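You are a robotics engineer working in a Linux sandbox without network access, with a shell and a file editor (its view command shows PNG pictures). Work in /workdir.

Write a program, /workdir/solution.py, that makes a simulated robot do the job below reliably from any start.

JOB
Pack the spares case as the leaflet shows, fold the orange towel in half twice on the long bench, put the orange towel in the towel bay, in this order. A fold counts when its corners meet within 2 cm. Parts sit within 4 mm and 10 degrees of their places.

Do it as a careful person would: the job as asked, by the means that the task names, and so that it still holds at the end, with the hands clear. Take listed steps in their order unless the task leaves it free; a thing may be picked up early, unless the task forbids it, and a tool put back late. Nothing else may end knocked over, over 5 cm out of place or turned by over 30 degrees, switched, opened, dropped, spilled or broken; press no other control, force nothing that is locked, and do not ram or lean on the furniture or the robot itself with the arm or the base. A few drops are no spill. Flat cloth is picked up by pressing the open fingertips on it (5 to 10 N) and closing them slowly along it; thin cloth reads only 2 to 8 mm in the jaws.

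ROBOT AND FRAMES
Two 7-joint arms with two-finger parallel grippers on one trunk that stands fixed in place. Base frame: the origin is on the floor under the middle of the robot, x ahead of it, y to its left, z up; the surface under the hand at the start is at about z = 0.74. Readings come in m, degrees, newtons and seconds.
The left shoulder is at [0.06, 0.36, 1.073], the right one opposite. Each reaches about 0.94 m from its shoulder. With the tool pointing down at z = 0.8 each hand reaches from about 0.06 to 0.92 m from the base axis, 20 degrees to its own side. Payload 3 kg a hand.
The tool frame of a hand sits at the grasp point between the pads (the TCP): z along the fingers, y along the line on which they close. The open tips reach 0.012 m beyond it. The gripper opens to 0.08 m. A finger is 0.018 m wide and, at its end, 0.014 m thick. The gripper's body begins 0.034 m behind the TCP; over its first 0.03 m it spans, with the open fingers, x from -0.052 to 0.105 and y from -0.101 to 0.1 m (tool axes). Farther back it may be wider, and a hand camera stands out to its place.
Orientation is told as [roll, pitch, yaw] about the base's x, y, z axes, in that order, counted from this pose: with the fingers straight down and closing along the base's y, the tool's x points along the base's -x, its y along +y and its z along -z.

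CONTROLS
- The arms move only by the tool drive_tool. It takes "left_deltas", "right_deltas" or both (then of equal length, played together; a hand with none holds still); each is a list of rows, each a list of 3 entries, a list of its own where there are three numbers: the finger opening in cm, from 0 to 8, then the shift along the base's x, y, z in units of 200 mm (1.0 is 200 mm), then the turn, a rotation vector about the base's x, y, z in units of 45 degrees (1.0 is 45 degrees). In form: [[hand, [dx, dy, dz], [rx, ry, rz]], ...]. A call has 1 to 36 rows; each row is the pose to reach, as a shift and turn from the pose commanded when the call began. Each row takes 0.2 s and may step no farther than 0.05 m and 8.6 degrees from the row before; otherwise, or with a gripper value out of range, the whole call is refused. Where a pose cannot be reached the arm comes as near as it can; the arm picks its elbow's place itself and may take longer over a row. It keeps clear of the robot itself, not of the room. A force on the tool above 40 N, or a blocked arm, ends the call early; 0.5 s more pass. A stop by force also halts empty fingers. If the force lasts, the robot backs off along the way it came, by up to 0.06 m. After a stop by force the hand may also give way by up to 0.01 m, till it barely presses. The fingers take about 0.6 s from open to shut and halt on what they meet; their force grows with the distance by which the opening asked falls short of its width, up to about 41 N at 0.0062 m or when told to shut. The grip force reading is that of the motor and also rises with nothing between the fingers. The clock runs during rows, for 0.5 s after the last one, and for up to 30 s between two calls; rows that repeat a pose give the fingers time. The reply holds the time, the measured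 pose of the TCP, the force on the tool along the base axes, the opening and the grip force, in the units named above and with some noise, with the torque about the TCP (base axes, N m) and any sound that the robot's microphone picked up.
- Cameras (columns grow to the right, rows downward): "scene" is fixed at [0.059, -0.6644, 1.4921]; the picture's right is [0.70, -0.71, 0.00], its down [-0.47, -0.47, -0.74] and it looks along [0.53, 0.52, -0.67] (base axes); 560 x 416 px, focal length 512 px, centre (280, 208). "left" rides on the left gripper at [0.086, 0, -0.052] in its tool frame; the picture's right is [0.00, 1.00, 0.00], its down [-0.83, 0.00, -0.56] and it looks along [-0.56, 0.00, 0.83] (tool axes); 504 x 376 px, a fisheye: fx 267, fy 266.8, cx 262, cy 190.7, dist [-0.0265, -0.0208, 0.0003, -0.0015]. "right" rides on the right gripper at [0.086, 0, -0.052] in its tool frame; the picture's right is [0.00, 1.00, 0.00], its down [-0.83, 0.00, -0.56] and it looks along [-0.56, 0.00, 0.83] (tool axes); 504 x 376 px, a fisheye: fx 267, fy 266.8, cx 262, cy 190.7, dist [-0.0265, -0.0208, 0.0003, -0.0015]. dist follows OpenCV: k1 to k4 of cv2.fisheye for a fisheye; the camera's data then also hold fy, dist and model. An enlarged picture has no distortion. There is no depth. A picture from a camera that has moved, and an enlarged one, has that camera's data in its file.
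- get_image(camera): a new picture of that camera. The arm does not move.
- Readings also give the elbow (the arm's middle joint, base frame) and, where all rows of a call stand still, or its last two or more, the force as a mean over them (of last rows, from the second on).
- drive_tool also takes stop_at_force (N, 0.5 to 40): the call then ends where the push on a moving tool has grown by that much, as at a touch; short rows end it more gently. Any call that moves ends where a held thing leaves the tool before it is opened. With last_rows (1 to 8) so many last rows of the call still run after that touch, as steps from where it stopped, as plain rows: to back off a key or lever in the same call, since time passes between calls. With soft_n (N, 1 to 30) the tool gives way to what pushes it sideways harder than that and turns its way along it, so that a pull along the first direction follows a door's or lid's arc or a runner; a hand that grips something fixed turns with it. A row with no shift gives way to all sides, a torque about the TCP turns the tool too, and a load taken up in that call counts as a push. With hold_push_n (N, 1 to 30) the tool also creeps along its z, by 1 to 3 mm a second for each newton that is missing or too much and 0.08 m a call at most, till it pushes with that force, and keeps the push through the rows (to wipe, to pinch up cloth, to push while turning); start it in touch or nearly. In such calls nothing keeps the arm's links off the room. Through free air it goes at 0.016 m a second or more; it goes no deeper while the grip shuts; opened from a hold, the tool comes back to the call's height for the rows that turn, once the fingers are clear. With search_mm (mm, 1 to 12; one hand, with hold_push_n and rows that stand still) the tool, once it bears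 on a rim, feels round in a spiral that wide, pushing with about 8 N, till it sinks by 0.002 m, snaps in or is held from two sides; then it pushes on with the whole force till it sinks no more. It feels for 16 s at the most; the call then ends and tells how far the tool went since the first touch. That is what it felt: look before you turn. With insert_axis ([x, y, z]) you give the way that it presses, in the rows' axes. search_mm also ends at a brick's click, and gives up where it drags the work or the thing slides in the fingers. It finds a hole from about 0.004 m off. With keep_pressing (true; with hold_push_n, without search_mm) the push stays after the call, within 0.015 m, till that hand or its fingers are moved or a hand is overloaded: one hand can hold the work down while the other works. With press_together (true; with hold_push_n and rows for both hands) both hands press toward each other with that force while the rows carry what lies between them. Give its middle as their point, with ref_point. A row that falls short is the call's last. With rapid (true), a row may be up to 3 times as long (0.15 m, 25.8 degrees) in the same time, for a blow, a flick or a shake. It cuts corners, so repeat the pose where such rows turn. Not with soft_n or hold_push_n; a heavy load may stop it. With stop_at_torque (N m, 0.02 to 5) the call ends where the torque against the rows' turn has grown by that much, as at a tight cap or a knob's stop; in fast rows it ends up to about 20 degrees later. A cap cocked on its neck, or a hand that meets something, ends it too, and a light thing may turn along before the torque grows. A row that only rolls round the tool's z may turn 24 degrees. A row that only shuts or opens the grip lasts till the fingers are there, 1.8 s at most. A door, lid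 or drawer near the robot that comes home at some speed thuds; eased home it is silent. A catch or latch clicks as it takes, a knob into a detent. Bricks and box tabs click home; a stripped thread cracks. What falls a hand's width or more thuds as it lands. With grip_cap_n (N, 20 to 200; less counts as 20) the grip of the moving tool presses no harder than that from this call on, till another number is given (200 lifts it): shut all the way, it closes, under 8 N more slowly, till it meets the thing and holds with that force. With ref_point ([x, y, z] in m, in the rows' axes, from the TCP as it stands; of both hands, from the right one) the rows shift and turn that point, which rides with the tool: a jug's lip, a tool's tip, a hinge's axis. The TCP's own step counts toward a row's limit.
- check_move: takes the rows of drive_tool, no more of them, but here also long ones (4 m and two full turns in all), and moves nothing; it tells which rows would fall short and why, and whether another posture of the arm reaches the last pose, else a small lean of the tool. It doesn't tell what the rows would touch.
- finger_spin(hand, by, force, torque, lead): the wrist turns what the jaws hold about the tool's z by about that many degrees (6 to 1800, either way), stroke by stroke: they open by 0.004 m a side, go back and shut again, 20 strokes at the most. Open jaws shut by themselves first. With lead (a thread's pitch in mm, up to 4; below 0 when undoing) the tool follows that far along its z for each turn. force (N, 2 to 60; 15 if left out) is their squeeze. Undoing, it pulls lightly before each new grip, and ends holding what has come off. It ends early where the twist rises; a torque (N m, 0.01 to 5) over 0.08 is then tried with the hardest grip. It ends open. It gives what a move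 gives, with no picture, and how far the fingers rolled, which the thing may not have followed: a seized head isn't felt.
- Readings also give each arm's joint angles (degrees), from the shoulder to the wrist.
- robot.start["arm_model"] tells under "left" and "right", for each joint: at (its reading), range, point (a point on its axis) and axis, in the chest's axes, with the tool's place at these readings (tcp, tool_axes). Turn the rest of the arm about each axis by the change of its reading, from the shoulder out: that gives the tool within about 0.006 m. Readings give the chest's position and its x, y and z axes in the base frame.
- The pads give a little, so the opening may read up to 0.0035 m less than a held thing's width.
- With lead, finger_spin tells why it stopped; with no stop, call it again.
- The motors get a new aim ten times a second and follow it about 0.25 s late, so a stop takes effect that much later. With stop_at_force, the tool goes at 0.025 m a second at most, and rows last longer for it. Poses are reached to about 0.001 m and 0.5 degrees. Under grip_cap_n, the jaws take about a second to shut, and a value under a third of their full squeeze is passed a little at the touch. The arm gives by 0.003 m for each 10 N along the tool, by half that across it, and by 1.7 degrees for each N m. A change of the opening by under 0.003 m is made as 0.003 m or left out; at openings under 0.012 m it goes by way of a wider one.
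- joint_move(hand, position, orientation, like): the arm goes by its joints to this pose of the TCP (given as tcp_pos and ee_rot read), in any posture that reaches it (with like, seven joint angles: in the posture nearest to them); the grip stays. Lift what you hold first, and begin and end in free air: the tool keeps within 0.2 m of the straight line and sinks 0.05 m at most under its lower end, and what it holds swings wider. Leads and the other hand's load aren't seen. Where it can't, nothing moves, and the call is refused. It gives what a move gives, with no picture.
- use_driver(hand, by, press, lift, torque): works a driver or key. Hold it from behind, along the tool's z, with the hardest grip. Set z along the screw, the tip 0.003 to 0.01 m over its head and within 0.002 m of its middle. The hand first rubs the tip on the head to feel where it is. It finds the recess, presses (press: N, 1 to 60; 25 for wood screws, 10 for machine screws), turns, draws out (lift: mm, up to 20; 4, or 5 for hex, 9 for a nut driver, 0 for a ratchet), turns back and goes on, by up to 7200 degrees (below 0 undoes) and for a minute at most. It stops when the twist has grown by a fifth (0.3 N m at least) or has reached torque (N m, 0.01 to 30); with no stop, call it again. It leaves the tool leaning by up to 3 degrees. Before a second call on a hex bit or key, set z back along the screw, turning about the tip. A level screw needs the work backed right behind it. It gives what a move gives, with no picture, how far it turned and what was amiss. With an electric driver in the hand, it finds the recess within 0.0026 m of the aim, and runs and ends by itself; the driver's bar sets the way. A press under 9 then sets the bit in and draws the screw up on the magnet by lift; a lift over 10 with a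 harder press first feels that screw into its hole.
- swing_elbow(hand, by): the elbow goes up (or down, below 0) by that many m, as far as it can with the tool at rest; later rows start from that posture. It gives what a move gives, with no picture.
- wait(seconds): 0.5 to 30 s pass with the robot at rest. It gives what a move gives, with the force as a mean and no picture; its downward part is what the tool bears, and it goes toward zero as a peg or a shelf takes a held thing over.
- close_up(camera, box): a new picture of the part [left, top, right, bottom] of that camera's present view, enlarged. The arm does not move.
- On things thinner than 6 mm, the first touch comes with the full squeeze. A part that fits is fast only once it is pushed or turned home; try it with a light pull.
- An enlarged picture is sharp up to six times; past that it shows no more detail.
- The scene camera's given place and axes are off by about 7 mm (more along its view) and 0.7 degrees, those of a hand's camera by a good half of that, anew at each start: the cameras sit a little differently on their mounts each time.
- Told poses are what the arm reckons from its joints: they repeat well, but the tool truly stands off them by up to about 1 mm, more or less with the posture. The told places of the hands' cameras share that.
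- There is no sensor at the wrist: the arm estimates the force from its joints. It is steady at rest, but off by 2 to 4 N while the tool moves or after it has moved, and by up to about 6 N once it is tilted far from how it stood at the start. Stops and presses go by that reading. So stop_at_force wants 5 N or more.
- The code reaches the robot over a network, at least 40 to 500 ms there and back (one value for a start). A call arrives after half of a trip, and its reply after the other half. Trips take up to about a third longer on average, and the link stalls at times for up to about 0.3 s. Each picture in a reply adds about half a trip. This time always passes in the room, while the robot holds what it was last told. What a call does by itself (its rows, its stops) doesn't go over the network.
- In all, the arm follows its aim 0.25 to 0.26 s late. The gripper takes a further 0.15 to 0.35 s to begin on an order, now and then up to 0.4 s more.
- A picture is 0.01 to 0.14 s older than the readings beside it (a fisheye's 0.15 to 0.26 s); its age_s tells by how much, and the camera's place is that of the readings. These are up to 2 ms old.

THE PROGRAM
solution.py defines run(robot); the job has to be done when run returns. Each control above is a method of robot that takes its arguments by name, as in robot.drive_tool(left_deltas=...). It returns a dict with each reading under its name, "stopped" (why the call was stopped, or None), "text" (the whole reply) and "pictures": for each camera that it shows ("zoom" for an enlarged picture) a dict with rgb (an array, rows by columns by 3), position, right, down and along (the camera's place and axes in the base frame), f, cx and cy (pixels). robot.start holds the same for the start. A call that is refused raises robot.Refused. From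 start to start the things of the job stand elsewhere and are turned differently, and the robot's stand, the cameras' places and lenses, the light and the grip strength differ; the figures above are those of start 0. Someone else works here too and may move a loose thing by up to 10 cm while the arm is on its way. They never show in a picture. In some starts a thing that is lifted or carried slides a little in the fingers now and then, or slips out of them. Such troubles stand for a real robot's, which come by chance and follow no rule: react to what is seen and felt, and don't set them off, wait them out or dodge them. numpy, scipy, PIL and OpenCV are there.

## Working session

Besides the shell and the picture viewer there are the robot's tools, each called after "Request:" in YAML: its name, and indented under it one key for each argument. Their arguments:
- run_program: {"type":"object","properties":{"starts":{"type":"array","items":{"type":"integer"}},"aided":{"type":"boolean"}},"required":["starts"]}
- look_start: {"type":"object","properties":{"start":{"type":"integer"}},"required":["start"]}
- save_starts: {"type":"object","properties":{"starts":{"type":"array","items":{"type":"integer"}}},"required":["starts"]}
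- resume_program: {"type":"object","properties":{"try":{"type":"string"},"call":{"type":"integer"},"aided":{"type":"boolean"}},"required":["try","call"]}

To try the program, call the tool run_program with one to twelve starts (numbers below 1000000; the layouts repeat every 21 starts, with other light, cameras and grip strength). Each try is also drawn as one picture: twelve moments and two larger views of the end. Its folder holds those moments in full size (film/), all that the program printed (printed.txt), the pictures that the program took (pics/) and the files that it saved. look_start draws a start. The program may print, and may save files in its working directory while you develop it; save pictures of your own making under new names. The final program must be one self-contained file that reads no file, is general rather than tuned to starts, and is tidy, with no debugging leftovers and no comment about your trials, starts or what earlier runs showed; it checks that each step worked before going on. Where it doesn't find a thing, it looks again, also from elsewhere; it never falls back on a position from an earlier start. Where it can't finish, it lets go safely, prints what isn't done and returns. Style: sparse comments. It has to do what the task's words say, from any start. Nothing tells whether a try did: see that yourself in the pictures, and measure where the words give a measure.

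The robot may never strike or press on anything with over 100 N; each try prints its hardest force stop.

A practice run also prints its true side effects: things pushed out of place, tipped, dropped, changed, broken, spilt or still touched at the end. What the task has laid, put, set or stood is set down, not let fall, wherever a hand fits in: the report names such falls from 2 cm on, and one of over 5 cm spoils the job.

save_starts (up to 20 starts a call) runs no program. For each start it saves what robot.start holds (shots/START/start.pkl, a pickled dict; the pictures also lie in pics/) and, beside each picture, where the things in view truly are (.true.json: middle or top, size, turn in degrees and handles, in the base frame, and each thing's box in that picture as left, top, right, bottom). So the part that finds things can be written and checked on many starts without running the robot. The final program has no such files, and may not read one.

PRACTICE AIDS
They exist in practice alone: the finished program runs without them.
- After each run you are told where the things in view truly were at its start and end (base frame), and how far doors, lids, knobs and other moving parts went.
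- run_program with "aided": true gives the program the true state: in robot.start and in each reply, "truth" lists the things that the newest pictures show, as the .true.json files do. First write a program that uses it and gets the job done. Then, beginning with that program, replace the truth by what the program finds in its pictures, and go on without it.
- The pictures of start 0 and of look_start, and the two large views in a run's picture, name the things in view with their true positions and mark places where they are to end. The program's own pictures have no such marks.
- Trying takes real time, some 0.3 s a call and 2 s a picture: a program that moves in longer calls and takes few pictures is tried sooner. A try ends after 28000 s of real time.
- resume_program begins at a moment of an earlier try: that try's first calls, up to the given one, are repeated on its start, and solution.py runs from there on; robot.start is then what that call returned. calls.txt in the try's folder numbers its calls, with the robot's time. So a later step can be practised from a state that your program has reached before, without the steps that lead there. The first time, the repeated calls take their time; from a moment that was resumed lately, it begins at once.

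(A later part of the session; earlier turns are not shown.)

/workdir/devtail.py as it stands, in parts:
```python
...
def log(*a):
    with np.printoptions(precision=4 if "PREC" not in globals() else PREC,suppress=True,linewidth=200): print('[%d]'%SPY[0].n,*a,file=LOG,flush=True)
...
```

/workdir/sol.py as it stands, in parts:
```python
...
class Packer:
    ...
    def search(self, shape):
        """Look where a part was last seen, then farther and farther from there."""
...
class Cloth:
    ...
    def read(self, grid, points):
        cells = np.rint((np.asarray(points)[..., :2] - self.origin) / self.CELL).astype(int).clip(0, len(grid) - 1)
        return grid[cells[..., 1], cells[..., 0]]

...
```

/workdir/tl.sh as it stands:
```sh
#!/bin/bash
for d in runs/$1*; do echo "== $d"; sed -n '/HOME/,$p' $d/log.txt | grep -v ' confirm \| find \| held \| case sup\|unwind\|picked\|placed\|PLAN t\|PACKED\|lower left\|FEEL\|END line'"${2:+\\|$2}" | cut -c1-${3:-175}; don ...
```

```bash
cd /workdir && ./tl.sh 106_start46 'ph \|zzz' | cut -c1-260 | head -70
```

```text
== runs/106_start46
[26] HOME (array([0.612, 0.056, 0.74 ]), np.float64(80.25089483198644))
[33] LOOK 1 t=62 [0.611 0.032] sides [164 184  98 179] stray 22 TRUE d [ 65  68  98 136 165 196] z [ 3 17 30  7]
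[33]   spread_by_edge False
[38]   lift True [('l', [0.669, -0.02], 0.0064)]
[38]   lay to [0.607 0.03 ] 28 sense -1 span 0.00
[41]   spread_by_tip True
[48] LOOK 1 t=105 [0.586 0.064] sides [106 254 185 342] stray 78 TRUE d [ 89 181 190 194 258 307] z [ 3  9  3 11]
[48]   spread_by_edge False
[53]   lift True [('l', [0.618, -0.051], 0.0041)]
[53]   lay to [0.607 0.03 ] 28 sense -1 span 0.00
[57]   spread_by_tip True
[64] LOOK 1 t=152 [0.611 0.039] sides [172 288 156 253] stray 22 TRUE d [111 111 164 196 204 315] z [ 3 10  3  3]
[64]   spread_by_edge False
[69]   lift True [('l', [0.666, -0.078], 0.0043)]
[69]   lay to [0.607 0.03 ] 28 sense -1 span 0.00
[73]   spread_by_tip True
[81] LOOK 1 t=210 [0.617 0.053] sides [230 175 283 235] stray 27 TRUE d [130 149 160 182 269 304] z [ 3 10  5  3]
[87]   lift True [('l', [0.698, 0.109], 0.0032), ('r', [0.649, -0.087], 0.0042)]
[87]   lay to [0.618 0.049] 80 sense -1 span 0.24
[92]   spread_by_edge True
[99] LOOK 1 t=259 [0.581 0.054] sides [244 193 278 201] stray 26 TRUE d [170 172 242 276 308 312] z [ 3 12 11  7]
[106]   lift True [('l', [0.651, 0.164], 0.0044), ('r', [0.63, -0.065], 0.004)]
[106]   lay to [0.612 0.051] 80 sense 1 span 0.24
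[111]   spread_by_edge True
[118] LOOK 1 t=315 [0.608 0.046] sides [275 278 274 273] stray 5 TRUE d [267 271 273 273 379 387] z [3 3 4 9]
[118]   plan cost 1.32 way -6 end 85
[124]   lift True [('l', [0.518, 0.175], 0.0041), ('r', [0.498, -0.058], 0.004)]
[124]   lay to [0.618 0.049] 80 sense -1 span 0.24
[128]   spread_by_edge True
[135] LOOK 1 t=360 [0.615 0.052] sides [270 273 278 280] stray 6 TRUE d [267 271 275 275 382 387] z [3 3 3 8]
[135]   plan cost 1.08 way -10 end 80
[135]   FLAT sil-true [[2, 5], [6, 3]]
[135]   ARC ['l', 'r'] camera v -0 pitch 0 roll 25
[140]   lift True [('l', [0.516, 0.176], 0.0044), ('r', [0.484, -0.031], 0.004)]
[150] LOOK 2 t=395 [0.683 0.045] sides [277 120 284 142] stray 5 TRUE d [ 13  71 256 267 275 287] z [ 3 21 19  8]
[156]   STRIP est [[4, 4], [41, -42]] gap 45.6 TRUE [[13, -2], [30, -64]] A moved [[-2, 0], [-1, -8]] err [[8, -5], [-1, 2], [11, 26], [0, 4]]
[166]   lift False [('l', [0.731, 0.152], 0.0086), ('r', [0.647, -0.033], 0.0)]
[166]   spread_by_edge True
[166] FOLD FAILED t=451
[173] LOOK 1 t=464 [0.688 0.043] sides [276 145 287 132] stray 16 TRUE d [ 11  22 256 267 270 281] z [ 3  3 11  4]
[179]   lift True [('l', [0.679, 0.162], 0.0084), ('r', [0.629, -0.065], 0.0043)]
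[179]   lay to [0.618 0.049] 80 sense -1 span 0.24
[183]   lay to [0.607 0.03 ] 28 sense -1 span 0.00
[186]   spread_by_edge True
[192] LOOK 1 t=516 [0.62  0.065] sides [181 225 166 204] stray 32 TRUE d [ 50  50 120 125 167 175] z [ 4 19  3  3]
[192]   spread_by_edge False
[197]   lift True [('l', [0.697, -0.007], 0.0044)]
[197]   lay to [0.607 0.03 ] 28 sense -1 span 0.00
[201]   spread_by_tip True
[208] LOOK 1 t=571 [0.611 0.046] sides [255 257 168 278] stray 28 TRUE d [116 211 213 214 250 321] z [14  3  3  5]
[215]   lift True [('l', [0.549, 0.163], 0.0077), ('r', [0.505, -0.02], 0.0041)]
[215]   lay to [0.618 0.049] 80 sense -1 span 0.19
[219]   spread_by_edge True
[226] LOOK 1 t=624 [0.622 0.06 ] sides [259 282 281 265] stray 9 TRUE d [254 268 273 274 376 379] z [8 3 9 3]
[233]   lift True [('l', [0.739, 0.159], 0.0038), ('r', [0.703, -0.073], 0.004)]
[233]   lay to [0.612 0.051] 80 sense 1 span 0.24
[237]   spread_by_edge True
[244] LOOK 1 t=670 [0.611 0.046] sides [279 268 267 277] stray 11 TRUE d [268 269 275 277 384 385] z [9 3 4 3]
[244]   plan cost 1.04 way -7 end 83
[244]   FLAT sil-true [[3, -1], [2, 0]]
[244]   ARC ['l', 'r'] camera v 0 pitch 0 roll 25
[248]   lift True [('l', [0.517, 0.168], 0.0039), ('r', [0.485, -0.047], 0.0062)]
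[258] LOOK 2 t=704 [0.684 0.043] sides [291 119 269 141] stray 15 TRUE d [ 47  82 254 257 271 281] z [48  3  3 28]
[264]   STRIP est [[-42, -41], [-6, 0]] gap 60.9 TRUE [[2, -82], [20, -43]] A moved [[-1, 7], [-4, -8]] err [[-1, 0], [-45, 41], [-21, 43], [4, 0]]
[270]   lift True [('l', [0.687, 0.103], 0.0042), ('r', [0.693, -0.081], 0.0042)]
[270]   lay to [0.612 0.051] 80 sense 1 span 0.24
[275]   spread_by_edge True
[275] FOLD FAILED t=771
[282] LOOK 1 t=784 [0.673 0.054] sides [230 244 200 291] stray 68 TRUE d [ 34 215 219 236 273 284] z [6 3 3 3]
```

```bash
cd /workdir && cat > tmp/f1.py <<'E'
import re,glob,sys
for d in sorted(sum([glob.glob('/workdir/runs/%s_*'%r) for r in sys.argv[1:]],[])):
    L=open(d+'/log.txt').read().split('\n')
    for i,l in enumerate(L):
        if "ARC ['l', 'r']" in l:
            pc=[x for x in L[:i] if 'plan cost' in x][-1]
            lay=[x for x in L[:i] if 'lay to' in x][-1:]
            lk=[x for x in L[:i] if 'LOOK 1' in x][-1]
            lift=[x for x in L[i:] if ' lift ' in x and '[(' in x][:1]
            st=[x for x in L[i:i+8] if 'STRIP' in x][:1]
            lk2=[x for x in L[i:i+8] if 'LOOK 2' in x][:1]
            if not st: continue
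            g=eval(lift[0][lift[0].index('[('):])
            print(d[-11:],re.search(r'cost (.*?) end',pc).group(1),'sense',re.search(r'sense (-?1)',lay[0]).group(1) if lay else '-',l[l.index('pitch'):],'x %.2f'%g[0][1][0],'g','/'.join('%.1f'%(x[2]*1000) for x in g),'z0',re.search(r'z (\[.*\])',lk).group(1),'gap',re.search(r'gap ([\d.]+)',st[0]).group(1),re.search(r'TRUE (\[\[.*?\]\])',st[0]).group(1),re.search(r' z (\[.*\])',lk2[0]).group(1))
E
python3 tmp/f1.py 100 101 102 103 104 105 106
```

```text
/102_start9 0.87 way -180 sense - pitch 0 roll 33 x 0.72 g 3.2/4.6 z0 [6 4 5 5] gap 17.0 [[2, -17], [20, -12]] [ 9  4  3 24]
103_start11 0.92 way 179 sense 1 pitch 0 roll 33 x 0.67 g 6.2/4.8 z0 [4 3 3 3] gap 11.2 [[6, -2], [18, 10]] [12  8  3  3]
103_start11 0.93 way 180 sense 1 pitch 0 roll 33 x 0.67 g 5.0/4.8 z0 [3 4 3 3] gap 16.2 [[13, -4], [14, 12]] [ 9 13  3  3]
103_start16 0.87 way 180 sense 1 pitch 0 roll 33 x 0.69 g 4.2/3.7 z0 [3 8 3 3] gap 10.5 [[10, -6], [14, 0]] [14  9  3  3]
103_start18 0.83 way 1 sense 1 pitch -22 roll 33 x 0.44 g 4.6/6.5 z0 [3 3 3 6] gap 15.0 [[10, -9], [15, -1]] [ 3 19 10  8]
/103_start2 0.83 way 11 sense 1 pitch -22 roll 33 x 0.44 g 4.4/4.4 z0 [5 4 3 3] gap 15.5 [[11, -9], [13, 11]] [10  3  3 15]
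/103_start5 0.83 way 0 sense 1 pitch -22 roll 33 x 0.46 g 4.3/4.3 z0 [14  5  3  8] gap 16.2 [[15, -5], [15, 8]] [ 8  3  3 13]
/103_start5 0.87 way 180 sense 1 pitch 0 roll 33 x 0.69 g 4.0/5.0 z0 [8 3 3 5] gap 4.7 [[5, 5], [19, 5]] [7 3 3 8]
/103_start6 0.83 way 0 sense 1 pitch -22 roll 33 x 0.44 g 7.5/4.8 z0 [7 3 3 6] gap 10.9 [[6, 6], [14, 7]] [10 16  3  4]
/103_start6 0.83 way 179 sense -1 pitch 0 roll 33 x 0.66 g 4.8/4.8 z0 [8 4 5 3] gap 13.7 [[6, -12], [10, 3]] [ 9  4  7 16]
/103_start7 0.83 way 3 sense 1 pitch 0 roll 33 x 0.42 g 4.8/4.4 z0 [3 6 3 5] gap 16.1 [[4, -7], [8, 4]] [ 3  7 16 10]
105_start21 0.96 way -1 sense -1 pitch -22 roll 33 x 0.45 g 5.9/4.3 z0 [3 3 5 3] gap 25.0 [[17, -8], [18, 24]] [ 3  3  5 12]
105_start21 0.91 way -1 sense 1 pitch -22 roll 25 x 0.47 g 4.3/4.3 z0 [5 3 3 4] gap 15.5 [[9, -13], [13, 9]] [13 15  3  6]
105_start21 0.84 way 0 sense 1 pitch -22 roll 33 x 0.47 g 4.7/4.3 z0 [3 3 3 3] gap 12.9 [[9, -8], [15, 9]] [ 3  3 11 21]
105_start21 0.89 way -2 sense 1 pitch -11 roll 25 x 0.48 g 4.3/4.7 z0 [3 3 3 4] gap 16.0 [[10, -2], [17, 5]] [14  7  3  3]
105_start21 0.92 way -1 sense 1 pitch -11 roll 25 x 0.46 g 4.7/4.7 z0 [4 3 4 4] gap 21.7 [[11, -18], [16, 8]] [17 18  4  4]
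105_start22 0.87 way 179 sense -1 pitch 0 roll 33 x 0.66 g 4.5/4.8 z0 [3 3 6 3] gap 12.0 [[9, -9], [12, -1]] [ 9  4  8 14]
105_start22 0.83 way 179 sense -1 pitch 0 roll 33 x 0.66 g 4.5/4.5 z0 [3 3 6 3] gap 23.9 [[5, -7], [6, -1]] [12  3 10 14]
105_start24 0.87 way -1 sense -1 pitch 0 roll 33 x 0.41 g 4.4/4.3 z0 [9 3 3 6] gap 17.3 [[11, -4], [12, 13]] [8 9 3 4]
105_start24 0.87 way -1 sense 1 pitch 0 roll 33 x 0.44 g 6.5/4.2 z0 [3 3 8 3] gap 13.0 [[9, -10], [12, 0]] [ 3  3  8 16]
105_start25 1.03 way -4 sense 1 pitch 0 roll 33 x 0.44 g 5.1/4.6 z0 [4 3 3 3] gap 15.2 [[9, -12], [13, 5]] [ 3  3 11 20]
105_start25 1.05 way 0 sense 1 pitch 0 roll 33 x 0.45 g 4.8/4.6 z0 [4 3 3 3] gap 17.1 [[10, -15], [11, 3]] [ 4  3 12 15]
105_start29 0.87 way 180 sense 1 pitch 0 roll 33 x 0.69 g 6.2/3.7 z0 [4 3 3 3] gap 18.4 [[9, -5], [15, 14]] [ 3 15  4  3]
105_start29 0.87 way 179 sense 1 pitch 0 roll 33 x 0.69 g 4.6/3.9 z0 [3 4 3 6] gap 12.4 [[11, -6], [20, 10]] [13  4  3 10]
105_start29 0.87 way 179 sense 1 pitch 0 roll 33 x 0.69 g 4.1/3.0 z0 [3 4 3 5] gap 18.3 [[8, -16], [12, -13]] [12  3  3 15]
105_start30 0.87 way -180 sense 1 pitch 0 roll 33 x 0.66 g 2.9/4.1 z0 [3 4 3 5] gap 16.1 [[12, -14], [13, 6]] [ 7 11  3  5]
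105_start30 0.83 way 179 sense -1 pitch 0 roll 33 x 0.65 g 4.1/2.9 z0 [3 7 3 7] gap 15.7 [[7, -11], [8, -5]] [17  6  3 13]
105_start31 0.87 way 180 sense 1 pitch 0 roll 33 x 0.69 g 4.4/3.2 z0 [3 3 4 7] gap 13.2 [[3, -5], [11, 5]] [ 3  3 13  8]
105_start33 0.87 way 1 sense -1 pitch -11 roll 33 x 0.41 g 6.1/5.4 z0 [3 3 3 3] gap 25.1 [[16, -4], [23, 25]] [15  3  3  3]
105_start33 0.88 way 0 sense 1 pitch -22 roll 25 x 0.46 g 4.3/4.7 z0 [6 4 4 3] gap 13.9 [[7, -11], [13, 7]] [ 4 13 16  4]
105_start33 0.84 way 0 sense 1 pitch -22 roll 33 x 0.46 g 4.7/4.7 z0 [3 4 3 3] gap 15.5 [[10, -8], [16, 12]] [10  4  3 21]
105_start33 0.83 way 3 sense 1 pitch -22 roll 33 x 0.44 g 4.7/4.3 z0 [3 3 3 5] gap 15.4 [[13, -9], [13, 2]] [12 14  3  5]
105_start34 0.87 way -180 sense 1 pitch 0 roll 33 x 0.66 g 4.4/5.2 z0 [6 3 3 3] gap 21.4 [[7, -7], [16, 21]] [ 4 14 14  3]
105_start35 1.09 way -3 sense -1 pitch -22 roll 25 x 0.44 g 5.5/6.1 z0 [6 3 3 3] gap 21.2 [[1, -55], [15, -9]] [ 6  3 43 22]
105_start35 1.05 way 0 sense -1 pitch -22 roll 25 x 0.43 g 4.6/4.3 z0 [3 6 3 3] gap 16.4 [[9, -2], [12, 11]] [12  6  3  3]
106_start43 0.92 way 180 sense -1 pitch 0 roll 33 x 0.66 g 4.5/4.7 z0 [ 6  3 11  4] gap 19.0 [[6, -7], [5, -3]] [ 6 13 10  7]
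106_start43 0.83 way -179 sense -1 pitch 0 roll 33 x 0.65 g 5.0/4.5 z0 [4 5 5 3] gap 26.6 [[11, -24], [16, 0]] [15  6  4 17]
106_start45 1.04 way -179 sense -1 pitch 0 roll 33 x 0.60 g 6.5/6.1 z0 [3 3 4 8] gap 15.4 [[12, -12], [14, 2]] [15 12  4  9]
106_start46 1.08 way -10 sense -1 pitch 0 roll 25 x 0.52 g 4.4/4.0 z0 [3 3 3 8] gap 45.6 [[13, -2], [30, -64]] [ 3 21 19  8]
106_start46 1.04 way -7 sense 1 pitch 0 roll 25 x 0.52 g 3.9/6.2 z0 [9 3 4 3] gap 60.9 [[2, -82], [20, -43]] [48  3  3 28]
106_start50 1.05 way 9 sense 1 pitch 0 roll 25 x 0.44 g 6.7/5.1 z0 [3 3 3 4] gap 16.6 [[9, -17], [13, -2]] [ 4 19 13  4]
106_start51 0.87 way -170 sense 1 pitch 0 roll 33 x 0.64 g 4.6/4.5 z0 [3 6 3 3] gap 14.0 [[6, -7], [10, 1]] [13 11  3  3]
106_start51 0.99 way 14 sense 1 pitch 0 roll 33 x 0.41 g 4.6/4.3 z0 [3 3 3 3] gap 25.6 [[14, -22], [8, -2]] [15 13  3  3]
106_start53 1.01 way 0 sense -1 pitch -11 roll 33 x 0.42 g 6.3/6.6 z0 [3 3 3 5] gap 20.5 [[7, 3], [15, 17]] [13  3  3  8]
106_start53 1.03 way 180 sense -1 pitch 0 roll 33 x 0.65 g 6.3/4.9 z0 [3 3 3 5] gap 14.0 [[9, -5], [11, 2]] [16  9  3  5]
106_start53 0.99 way 0 sense 1 pitch -11 roll 25 x 0.45 g 6.3/4.6 z0 [3 5 3 3] gap 18.6 [[10, -14], [12, 1]] [12  5  3 13]
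106_start54 1.07 way -1 sense -1 pitch 0 roll 33 x 0.43 g 4.8/4.4 z0 [5 9 3 3] gap 32.3 [[1, 15], [11, 28]] [12  3  3  3]
106_start54 0.84 way 6 sense 1 pitch -11 roll 33 x 0.44 g 4.4/4.4 z0 [4 3 3 4] gap 24.0 [[12, -19], [12, -8]] [ 3 16 16  4]
106_start55 0.84 way -180 sense -1 pitch 0 roll 33 x 0.60 g 3.8/4.0 z0 [3 4 3 3] gap 14.4 [[8, -7], [17, 13]] [ 3  3 12 14]
106_start55 0.84 way -179 sense -1 pitch 0 roll 33 x 0.59 g 4.6/4.6 z0 [3 4 3 5] gap 13.0 [[8, -4], [13, 3]] [ 3  7 12 10]
106_start57 1.03 way 135 sense -1 pitch -11 roll 25 x 0.72 g 4.3/4.3 z0 [3 6 3 3] gap 13.2 [[6, -6], [13, 6]] [14  5  3 16]
106_start59 1.00 way -1 sense 1 pitch 0 roll 25 x 0.45 g 4.3/4.3 z0 [3 4 3 4] gap 17.3 [[15, -10], [10, 3]] [ 3  4 14 13]
106_start59 0.84 way 3 sense 1 pitch -11 roll 33 x 0.44 g 6.5/6.2 z0 [3 3 3 4] gap 14.1 [[9, -5], [11, 1]] [ 3  3 15 12]
106_start60 0.92 way -3 sense 1 pitch 0 roll 25 x 0.45 g 4.2/5.6 z0 [5 3 3 3] gap 42.1 [[5, -62], [7, -36]] [ 6  3 34 19]
```

```bash
cd /workdir; cat tmp/mkcl.py tmp/e4.py; cat dv.py | head -60; ls runs/106_start46 runs/105_start25; head -c 1500 runs/106_start46/calls.txt; cat devtail.py
```

```text
import sys,re; sys.path.insert(0,'/workdir')
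from dv import *
cv2.setNumThreads(1)
for run in sys.argv[1:]:
    V=[v for v in views(run) if v.by=='look']; L=open(folder(run)+'/log.txt').read().split('\n'); out=[]
    idx=[i for i,l in enumerate(L) if ' LOOK ' in l]
    for i,j in zip(idx,idx[1:]+[len(L)]):
        if 'LOOK 1' not in L[i]: continue
        n=int(L[i][1:L[i].index(']')]); vs=[v for v in V if v.n<=n][-3:]
        for v in vs: sol.hide_hand(v)
        c=sol.Cloth(vs,vs[0].aim,.0042); pic=topview(vs[2],c.centre,.22,230)
        c.views=None; c.xy=None; c.height=np.float32(c.height)
        out.append(dict(run=run,n=n,c=c,T=vs[2].truth,pic=pic,log=L[i:j]))
    pickle.dump(out,open('tmp/cl/%s.pkl'%run,'wb'))
import sys,pickle,glob,time; sys.path.insert(0,'/workdir'); sys.path.insert(0,'/workdir/tmp')
from e1 import *
n=k=0
for f in sorted(glob.glob('tmp/cl/*.pkl')):
    D=pickle.load(open(f,'rb')); TT={}
    for d in D: TT.update(d['T'])
    if not all(k in TT for k in ('long bench','spares board','yellow spares case')): continue
    t=towel_for(TT); t.home,t.line=t.find_home(); s=''
    for d in D:
        c=d['c']; C=np.array(d['T']['orange towel']['own_corners'])
        if not any('spread_by_edge False' in l for l in d['log']): continue
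        n+=1
        for holds,span in t.edge_holds(c):
            p=t.pinch_poses(holds,.04)
            if p:
                ids=''.join(str(e.argmin()) if e.min()<.05 else 'x' for e in [norm((C-s_)[:,:2]) for s_,_ in holds]); ch=p[0]['left'][0]-p[0]['right'][0]
                s+=' %d:%s h%.0f L%.0f t%.0f'%(d['n'],ids,heading(ch),norm(ch)*1000,angle(p[0]['left'][1][:,2],-UP)); k+=1; break
    t0=time.time(); e=[t.lay_end(-1,0,.11,.34,0,[h],(52,-52,40,-40)) for h in SIDE]
    print(f[7:-4],t.home[:2],round(t.line),[(a[:2],round(b)) for a,b in e],'%.1fs'%(time.time()-t0),s)
print(k,'of',n)
import pickle, glob, cv2, numpy as np
from mont import mont
import sol
def folder(run): return run if run.startswith('/') else sorted(glob.glob('/workdir/runs/'+run+'*'),key=len)[0]
def views(run):
    run=folder(run)
    out=[]; f=open(run+'/views.pkl','rb')
    while True:
        try: r=pickle.load(f)
        except EOFError: break
        d=r['data']; d['rgb']=cv2.imdecode(d['rgb'],1); v=sol.View(d,r['mount'])
        v.mount=r['mount']; v.hand,v.tool,v.opening,v.n,v.truth,v.by,v.aim,v.radius=r['hand'],r['tool'],r['opening'],r['n'],r['truth'],r['by'],r['centre'],r['radius']
        out.append(v)
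    return out
def bgr(v): return np.ascontiguousarray(v.rgb[:,:,::-1])
def shape_of(name): return [s for s in sol.SHAPES if name.endswith(s.name)][0]
def overlay(part,v,size=200,half=None,draw=True):
    d=sol.norm(v.eye-part.centre); half=half or max(part.shape.height/2,part.shape.radius)*1.25+.004; h=v.focal[0]*half/d
    u=v.project(part.centre); k=size/2/h
    im=cv2.warpAffine(bgr(v),np.array([[k,0,size/2-k*u[0]],[0,k,size/2-k*u[1]]]),(size,size),flags=cv2.INTER_CUBIC)
    if draw:
      P,_=part.outline(v.eye)
      for q in (v.project(part.world(P))-u)*k+size/2: cv2.circle(im,(int(q[0]*16),int(q[1]*16)),10,(0,255,0) if part.shape.key!='green' else (0,0,255),-1,cv2.LINE_AA,4)
    return im
def calibrated(s,run='010'):
    V=views(f'/workdir/runs/{run}_start{s}')
    for h,ks in (('left',(2,4,6)),('right',(3,5,7))):
        m,_=sol.fit_mount([V[k] for k in ks])
        for v in V:
            if v.hand==h: v.remount(m); sol.hide_hand(v); v.mount=m
    return V
def topview(v,P=None,half=.24,size=300,marks=True):
    P=v.aim if P is None else P; g=np.linspace(half,-half,size); X,Y=np.meshgrid(P[0]+g,P[1]+g,indexing='ij')
    im=np.ascontiguousarray(v.sample(bgr(v),v.project(np.dstack([X,Y,0*X+.746]))))
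    if marks and 'orange towel' in v.truth:
        for k,c in enumerate(v.truth['orange towel']['own_corners']):
            q=v.eye+(c-v.eye)*(v.eye[2]-.746)/(v.eye[2]-c[2]); cv2.circle(im,(int((P[1]+half-q[1])/2/half*size),int((P[0]+half-q[0])/2/half*size)),3,(0,255,0) if c[2]<.746 else (255,0,0),1)
    return im
def clothpic(c,v,size=400,half=.24):
    im=topview(v,c.centre,half,size); P=c.centre
    px=lambda q: (int((P[1]+half-q[1])/2/half*size),int((P[0]+half-q[0])/2/half*size))
    g=np.linspace(half,-half,size); X,Y=np.meshgrid(P[0]+g,P[1]+g,indexing='ij'); W=np.dstack([X,Y])
    H=cv2.applyColorMap(np.uint8((c.read(c.height,W)/.03).clip(0,1)*255),cv2.COLORMAP_JET)*c.read(c.mask,W)[...,None]
    for k in c.corners:
        for w,l in zip(k.ways,k.lengths): cv2.line(H,px(k.point),px(k.point+w*l),(255,255,255) if k.score>.3 else (110,110,110),1)
        cv2.putText(H,'%.2f'%k.score,px(k.point-.014*(k.ways[0]+k.ways[1])+[0,.02,0]),0,.4,(255,255,255),1)
    cv2.putText(H,'%s'%c.whole,(3,12),0,.4,(255,255,255),1)
    return np.hstack([im,H])
def cloths(run,by='look'):
    V=[v for v in views(run) if v.by==by]
    for v in V: sol.hide_hand(v)
    return [(sol.Cloth(V[i:i+3],V[i].aim,.0042*{.24:1,.27:1,.2:2}.get(V[i].radius,4)),V[i+2]) for i in range(0,len(V)-2,3)]
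def tsite(T):
    S=lambda n,half,k='centre': sol.Slab(T[n][k],T[n]['yaw'],half) if n in T else None
    return sol.Site(S('long bench',sol.BENCH_HALF,'top'),S('spares board',sol.BOARD_HALF),S('yellow spares case',sol.CASE_HALF),S('spares leaflet',sol.LEAFLET_HALF),{})

def surveyed(run):
    V=views(run); M={}
    for h in sol.SIDE:
        M[h],sup=sol.fit_mount([v for v in V[:6] if v.hand==h])
runs/105_start25:
calls.txt
drive.txt
film
film.png
log.txt
parts.pkl
pics
printed.txt
solution.py
views.pkl

runs/106_start46:
calls.txt
drive.txt
film
film.png
log.txt
parts.pkl
pics
printed.txt
solution.py
views.pkl
1 1.4 s drive_tool
2 1.6 s close_up
3 1.8 s close_up
4 3.9 s drive_tool
5 4.1 s close_up
6 4.3 s close_up
7 6.4 s drive_tool
8 6.6 s close_up
9 6.8 s close_up
10 9.0 s drive_tool
11 11.8 s drive_tool
12 11.9 s get_image
13 12.2 s get_image
14 14.1 s drive_tool
15 14.3 s get_image
16 14.5 s get_image
17 19.0 s drive_tool
18 22.6 s drive_tool
19 22.8 s close_up
20 23.1 s close_up
21 26.4 s drive_tool
22 26.5 s close_up
23 26.8 s close_up
24 30.3 s drive_tool
25 30.5 s close_up
26 30.8 s close_up
27 52.1 s drive_tool
28 56.7 s drive_tool
29 56.8 s close_up
30 58.8 s drive_tool
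31 58.9 s close_up
32 61.9 s drive_tool
33 62.0 s close_up
34 67.6 s drive_tool
35 72.4 s drive_tool
36 75.7 s drive_tool
37 80.1 s drive_tool
38 81.4 s drive_tool
39 88.8 s drive_tool
40 91.2 s drive_tool
41 92.5 s drive_tool
42 96.3 s drive_tool
43 100.2 s drive_tool
44 100.3 s close_up
45 102.3 s drive_tool
46 102.5 s close_up
47 105.4 s drive_tool
48 105.6 s close_up
49 111.8 s drive_tool
50 117.2 s drive_tool
51 119.6 s drive_tool
52 123.8 s drive_tool
53 125.1 s drive_tool
54 133.5 s drive_tool
55 134.3 s drive_tool
56 137.4 s drive_tool
57 138.7 s drive_tool
58 141.8 s drive_tool
59 146.4 s drive_tool
60 146.5 s close_up
61 148.5 s drive_tool
62 148.6 s close_up
63 151.6 s drive_tool
64 151.7 s close_up
65 156.9 s drive_tool
66 162.0 s drive_tool
67 164.7 s drive_tool
68 169.1 s drive_tool
69 170.3 s drive_tool
70 178.7 s drive_tool
71 179.8 s drive_tool
72 191.6 s drive_tool
73 192.9 s drive_tool
7import pickle, time, sys
class Spy:
    """dev: logs calls, keeps truth, pickles views"""
    def __init__(s,r):
        s.r=r; s.start=r.start; s.Refused=r.Refused; s.T={}; s.n=0; s.upd(r.start)
        if not all(h in (r.start.get('pictures') or {}) for h in SIDE):
            got=[s.upd(r.get_image(camera=h)) for h in SIDE]; s.n=3; s.start={**r.wait(seconds=.5),'pictures':{**got[0]['pictures'],**got[1]['pictures']}}
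    def upd(s,r):
        s.time=r.get('time_s',getattr(s,'time',0))
        for t in r.get('truth') or []: s.T[t['name']]=t
        return r
    def __getattr__(s,name):
        def f(**kw):
            r=s.upd(getattr(s.r,name)(**kw)); s.n+=1
            if name=='drive_tool':
                o={k:v for k,v in kw.items() if 'deltas' not in k}
                print(s.n,r['time_s'],round(time.time()-T0),[(h[0],len(kw[h+'_deltas']),r[h+'_tcp_pos'],r[h+'_ee_rot'],r[h+'_wrist_force'],r[h+'_opening'],r[h+'_grip_force'],r[h+'_joint angles']) for h in SIDE if h+'_deltas' in kw],o,r['stopped'] or '',[l for l in r['text'].split('\n') if 'sound' in l or 'short' in l or 'heard' in l] or '',file=CALLS,flush=True)
            return r
        return f
CALLS=open('drive.txt','w'); LOG=open('log.txt','w'); VIEWS=open('views.pkl','wb'); SPY=[None]; T0=time.time()
def log(*a):
    with np.printoptions(precision=4 if "PREC" not in globals() else PREC,suppress=True,linewidth=200): print('[%d]'%SPY[0].n,*a,file=LOG,flush=True)
def spy(robot):
    SPY[0]=Spy(robot); return SPY[0]
_look=Rig.look
def _look2(self,hand,centre=None,radius=None,*a,**k):
    v=_look(self,hand,centre,radius,*a,**k); d=dict(v.data); d['rgb']=cv2.imencode('.jpg',v.rgb,[1,97,cv2.IMWRITE_JPEG_SAMPLING_FACTOR,cv2.IMWRITE_JPEG_SAMPLING_FACTOR_444])[1]
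    v.n=SPY[0].n
    pickle.dump(dict(n=v.n,data=d,hand=hand,tool=v.tool,opening=v.opening,mount=self.mount[hand].copy(),centre=centre,radius=radius,truth=dict(SPY[0].T),by=sys._getframe(1).f_code.co_name),VIEWS); VIEWS.flush()
    return v
Rig.look=_look2
```

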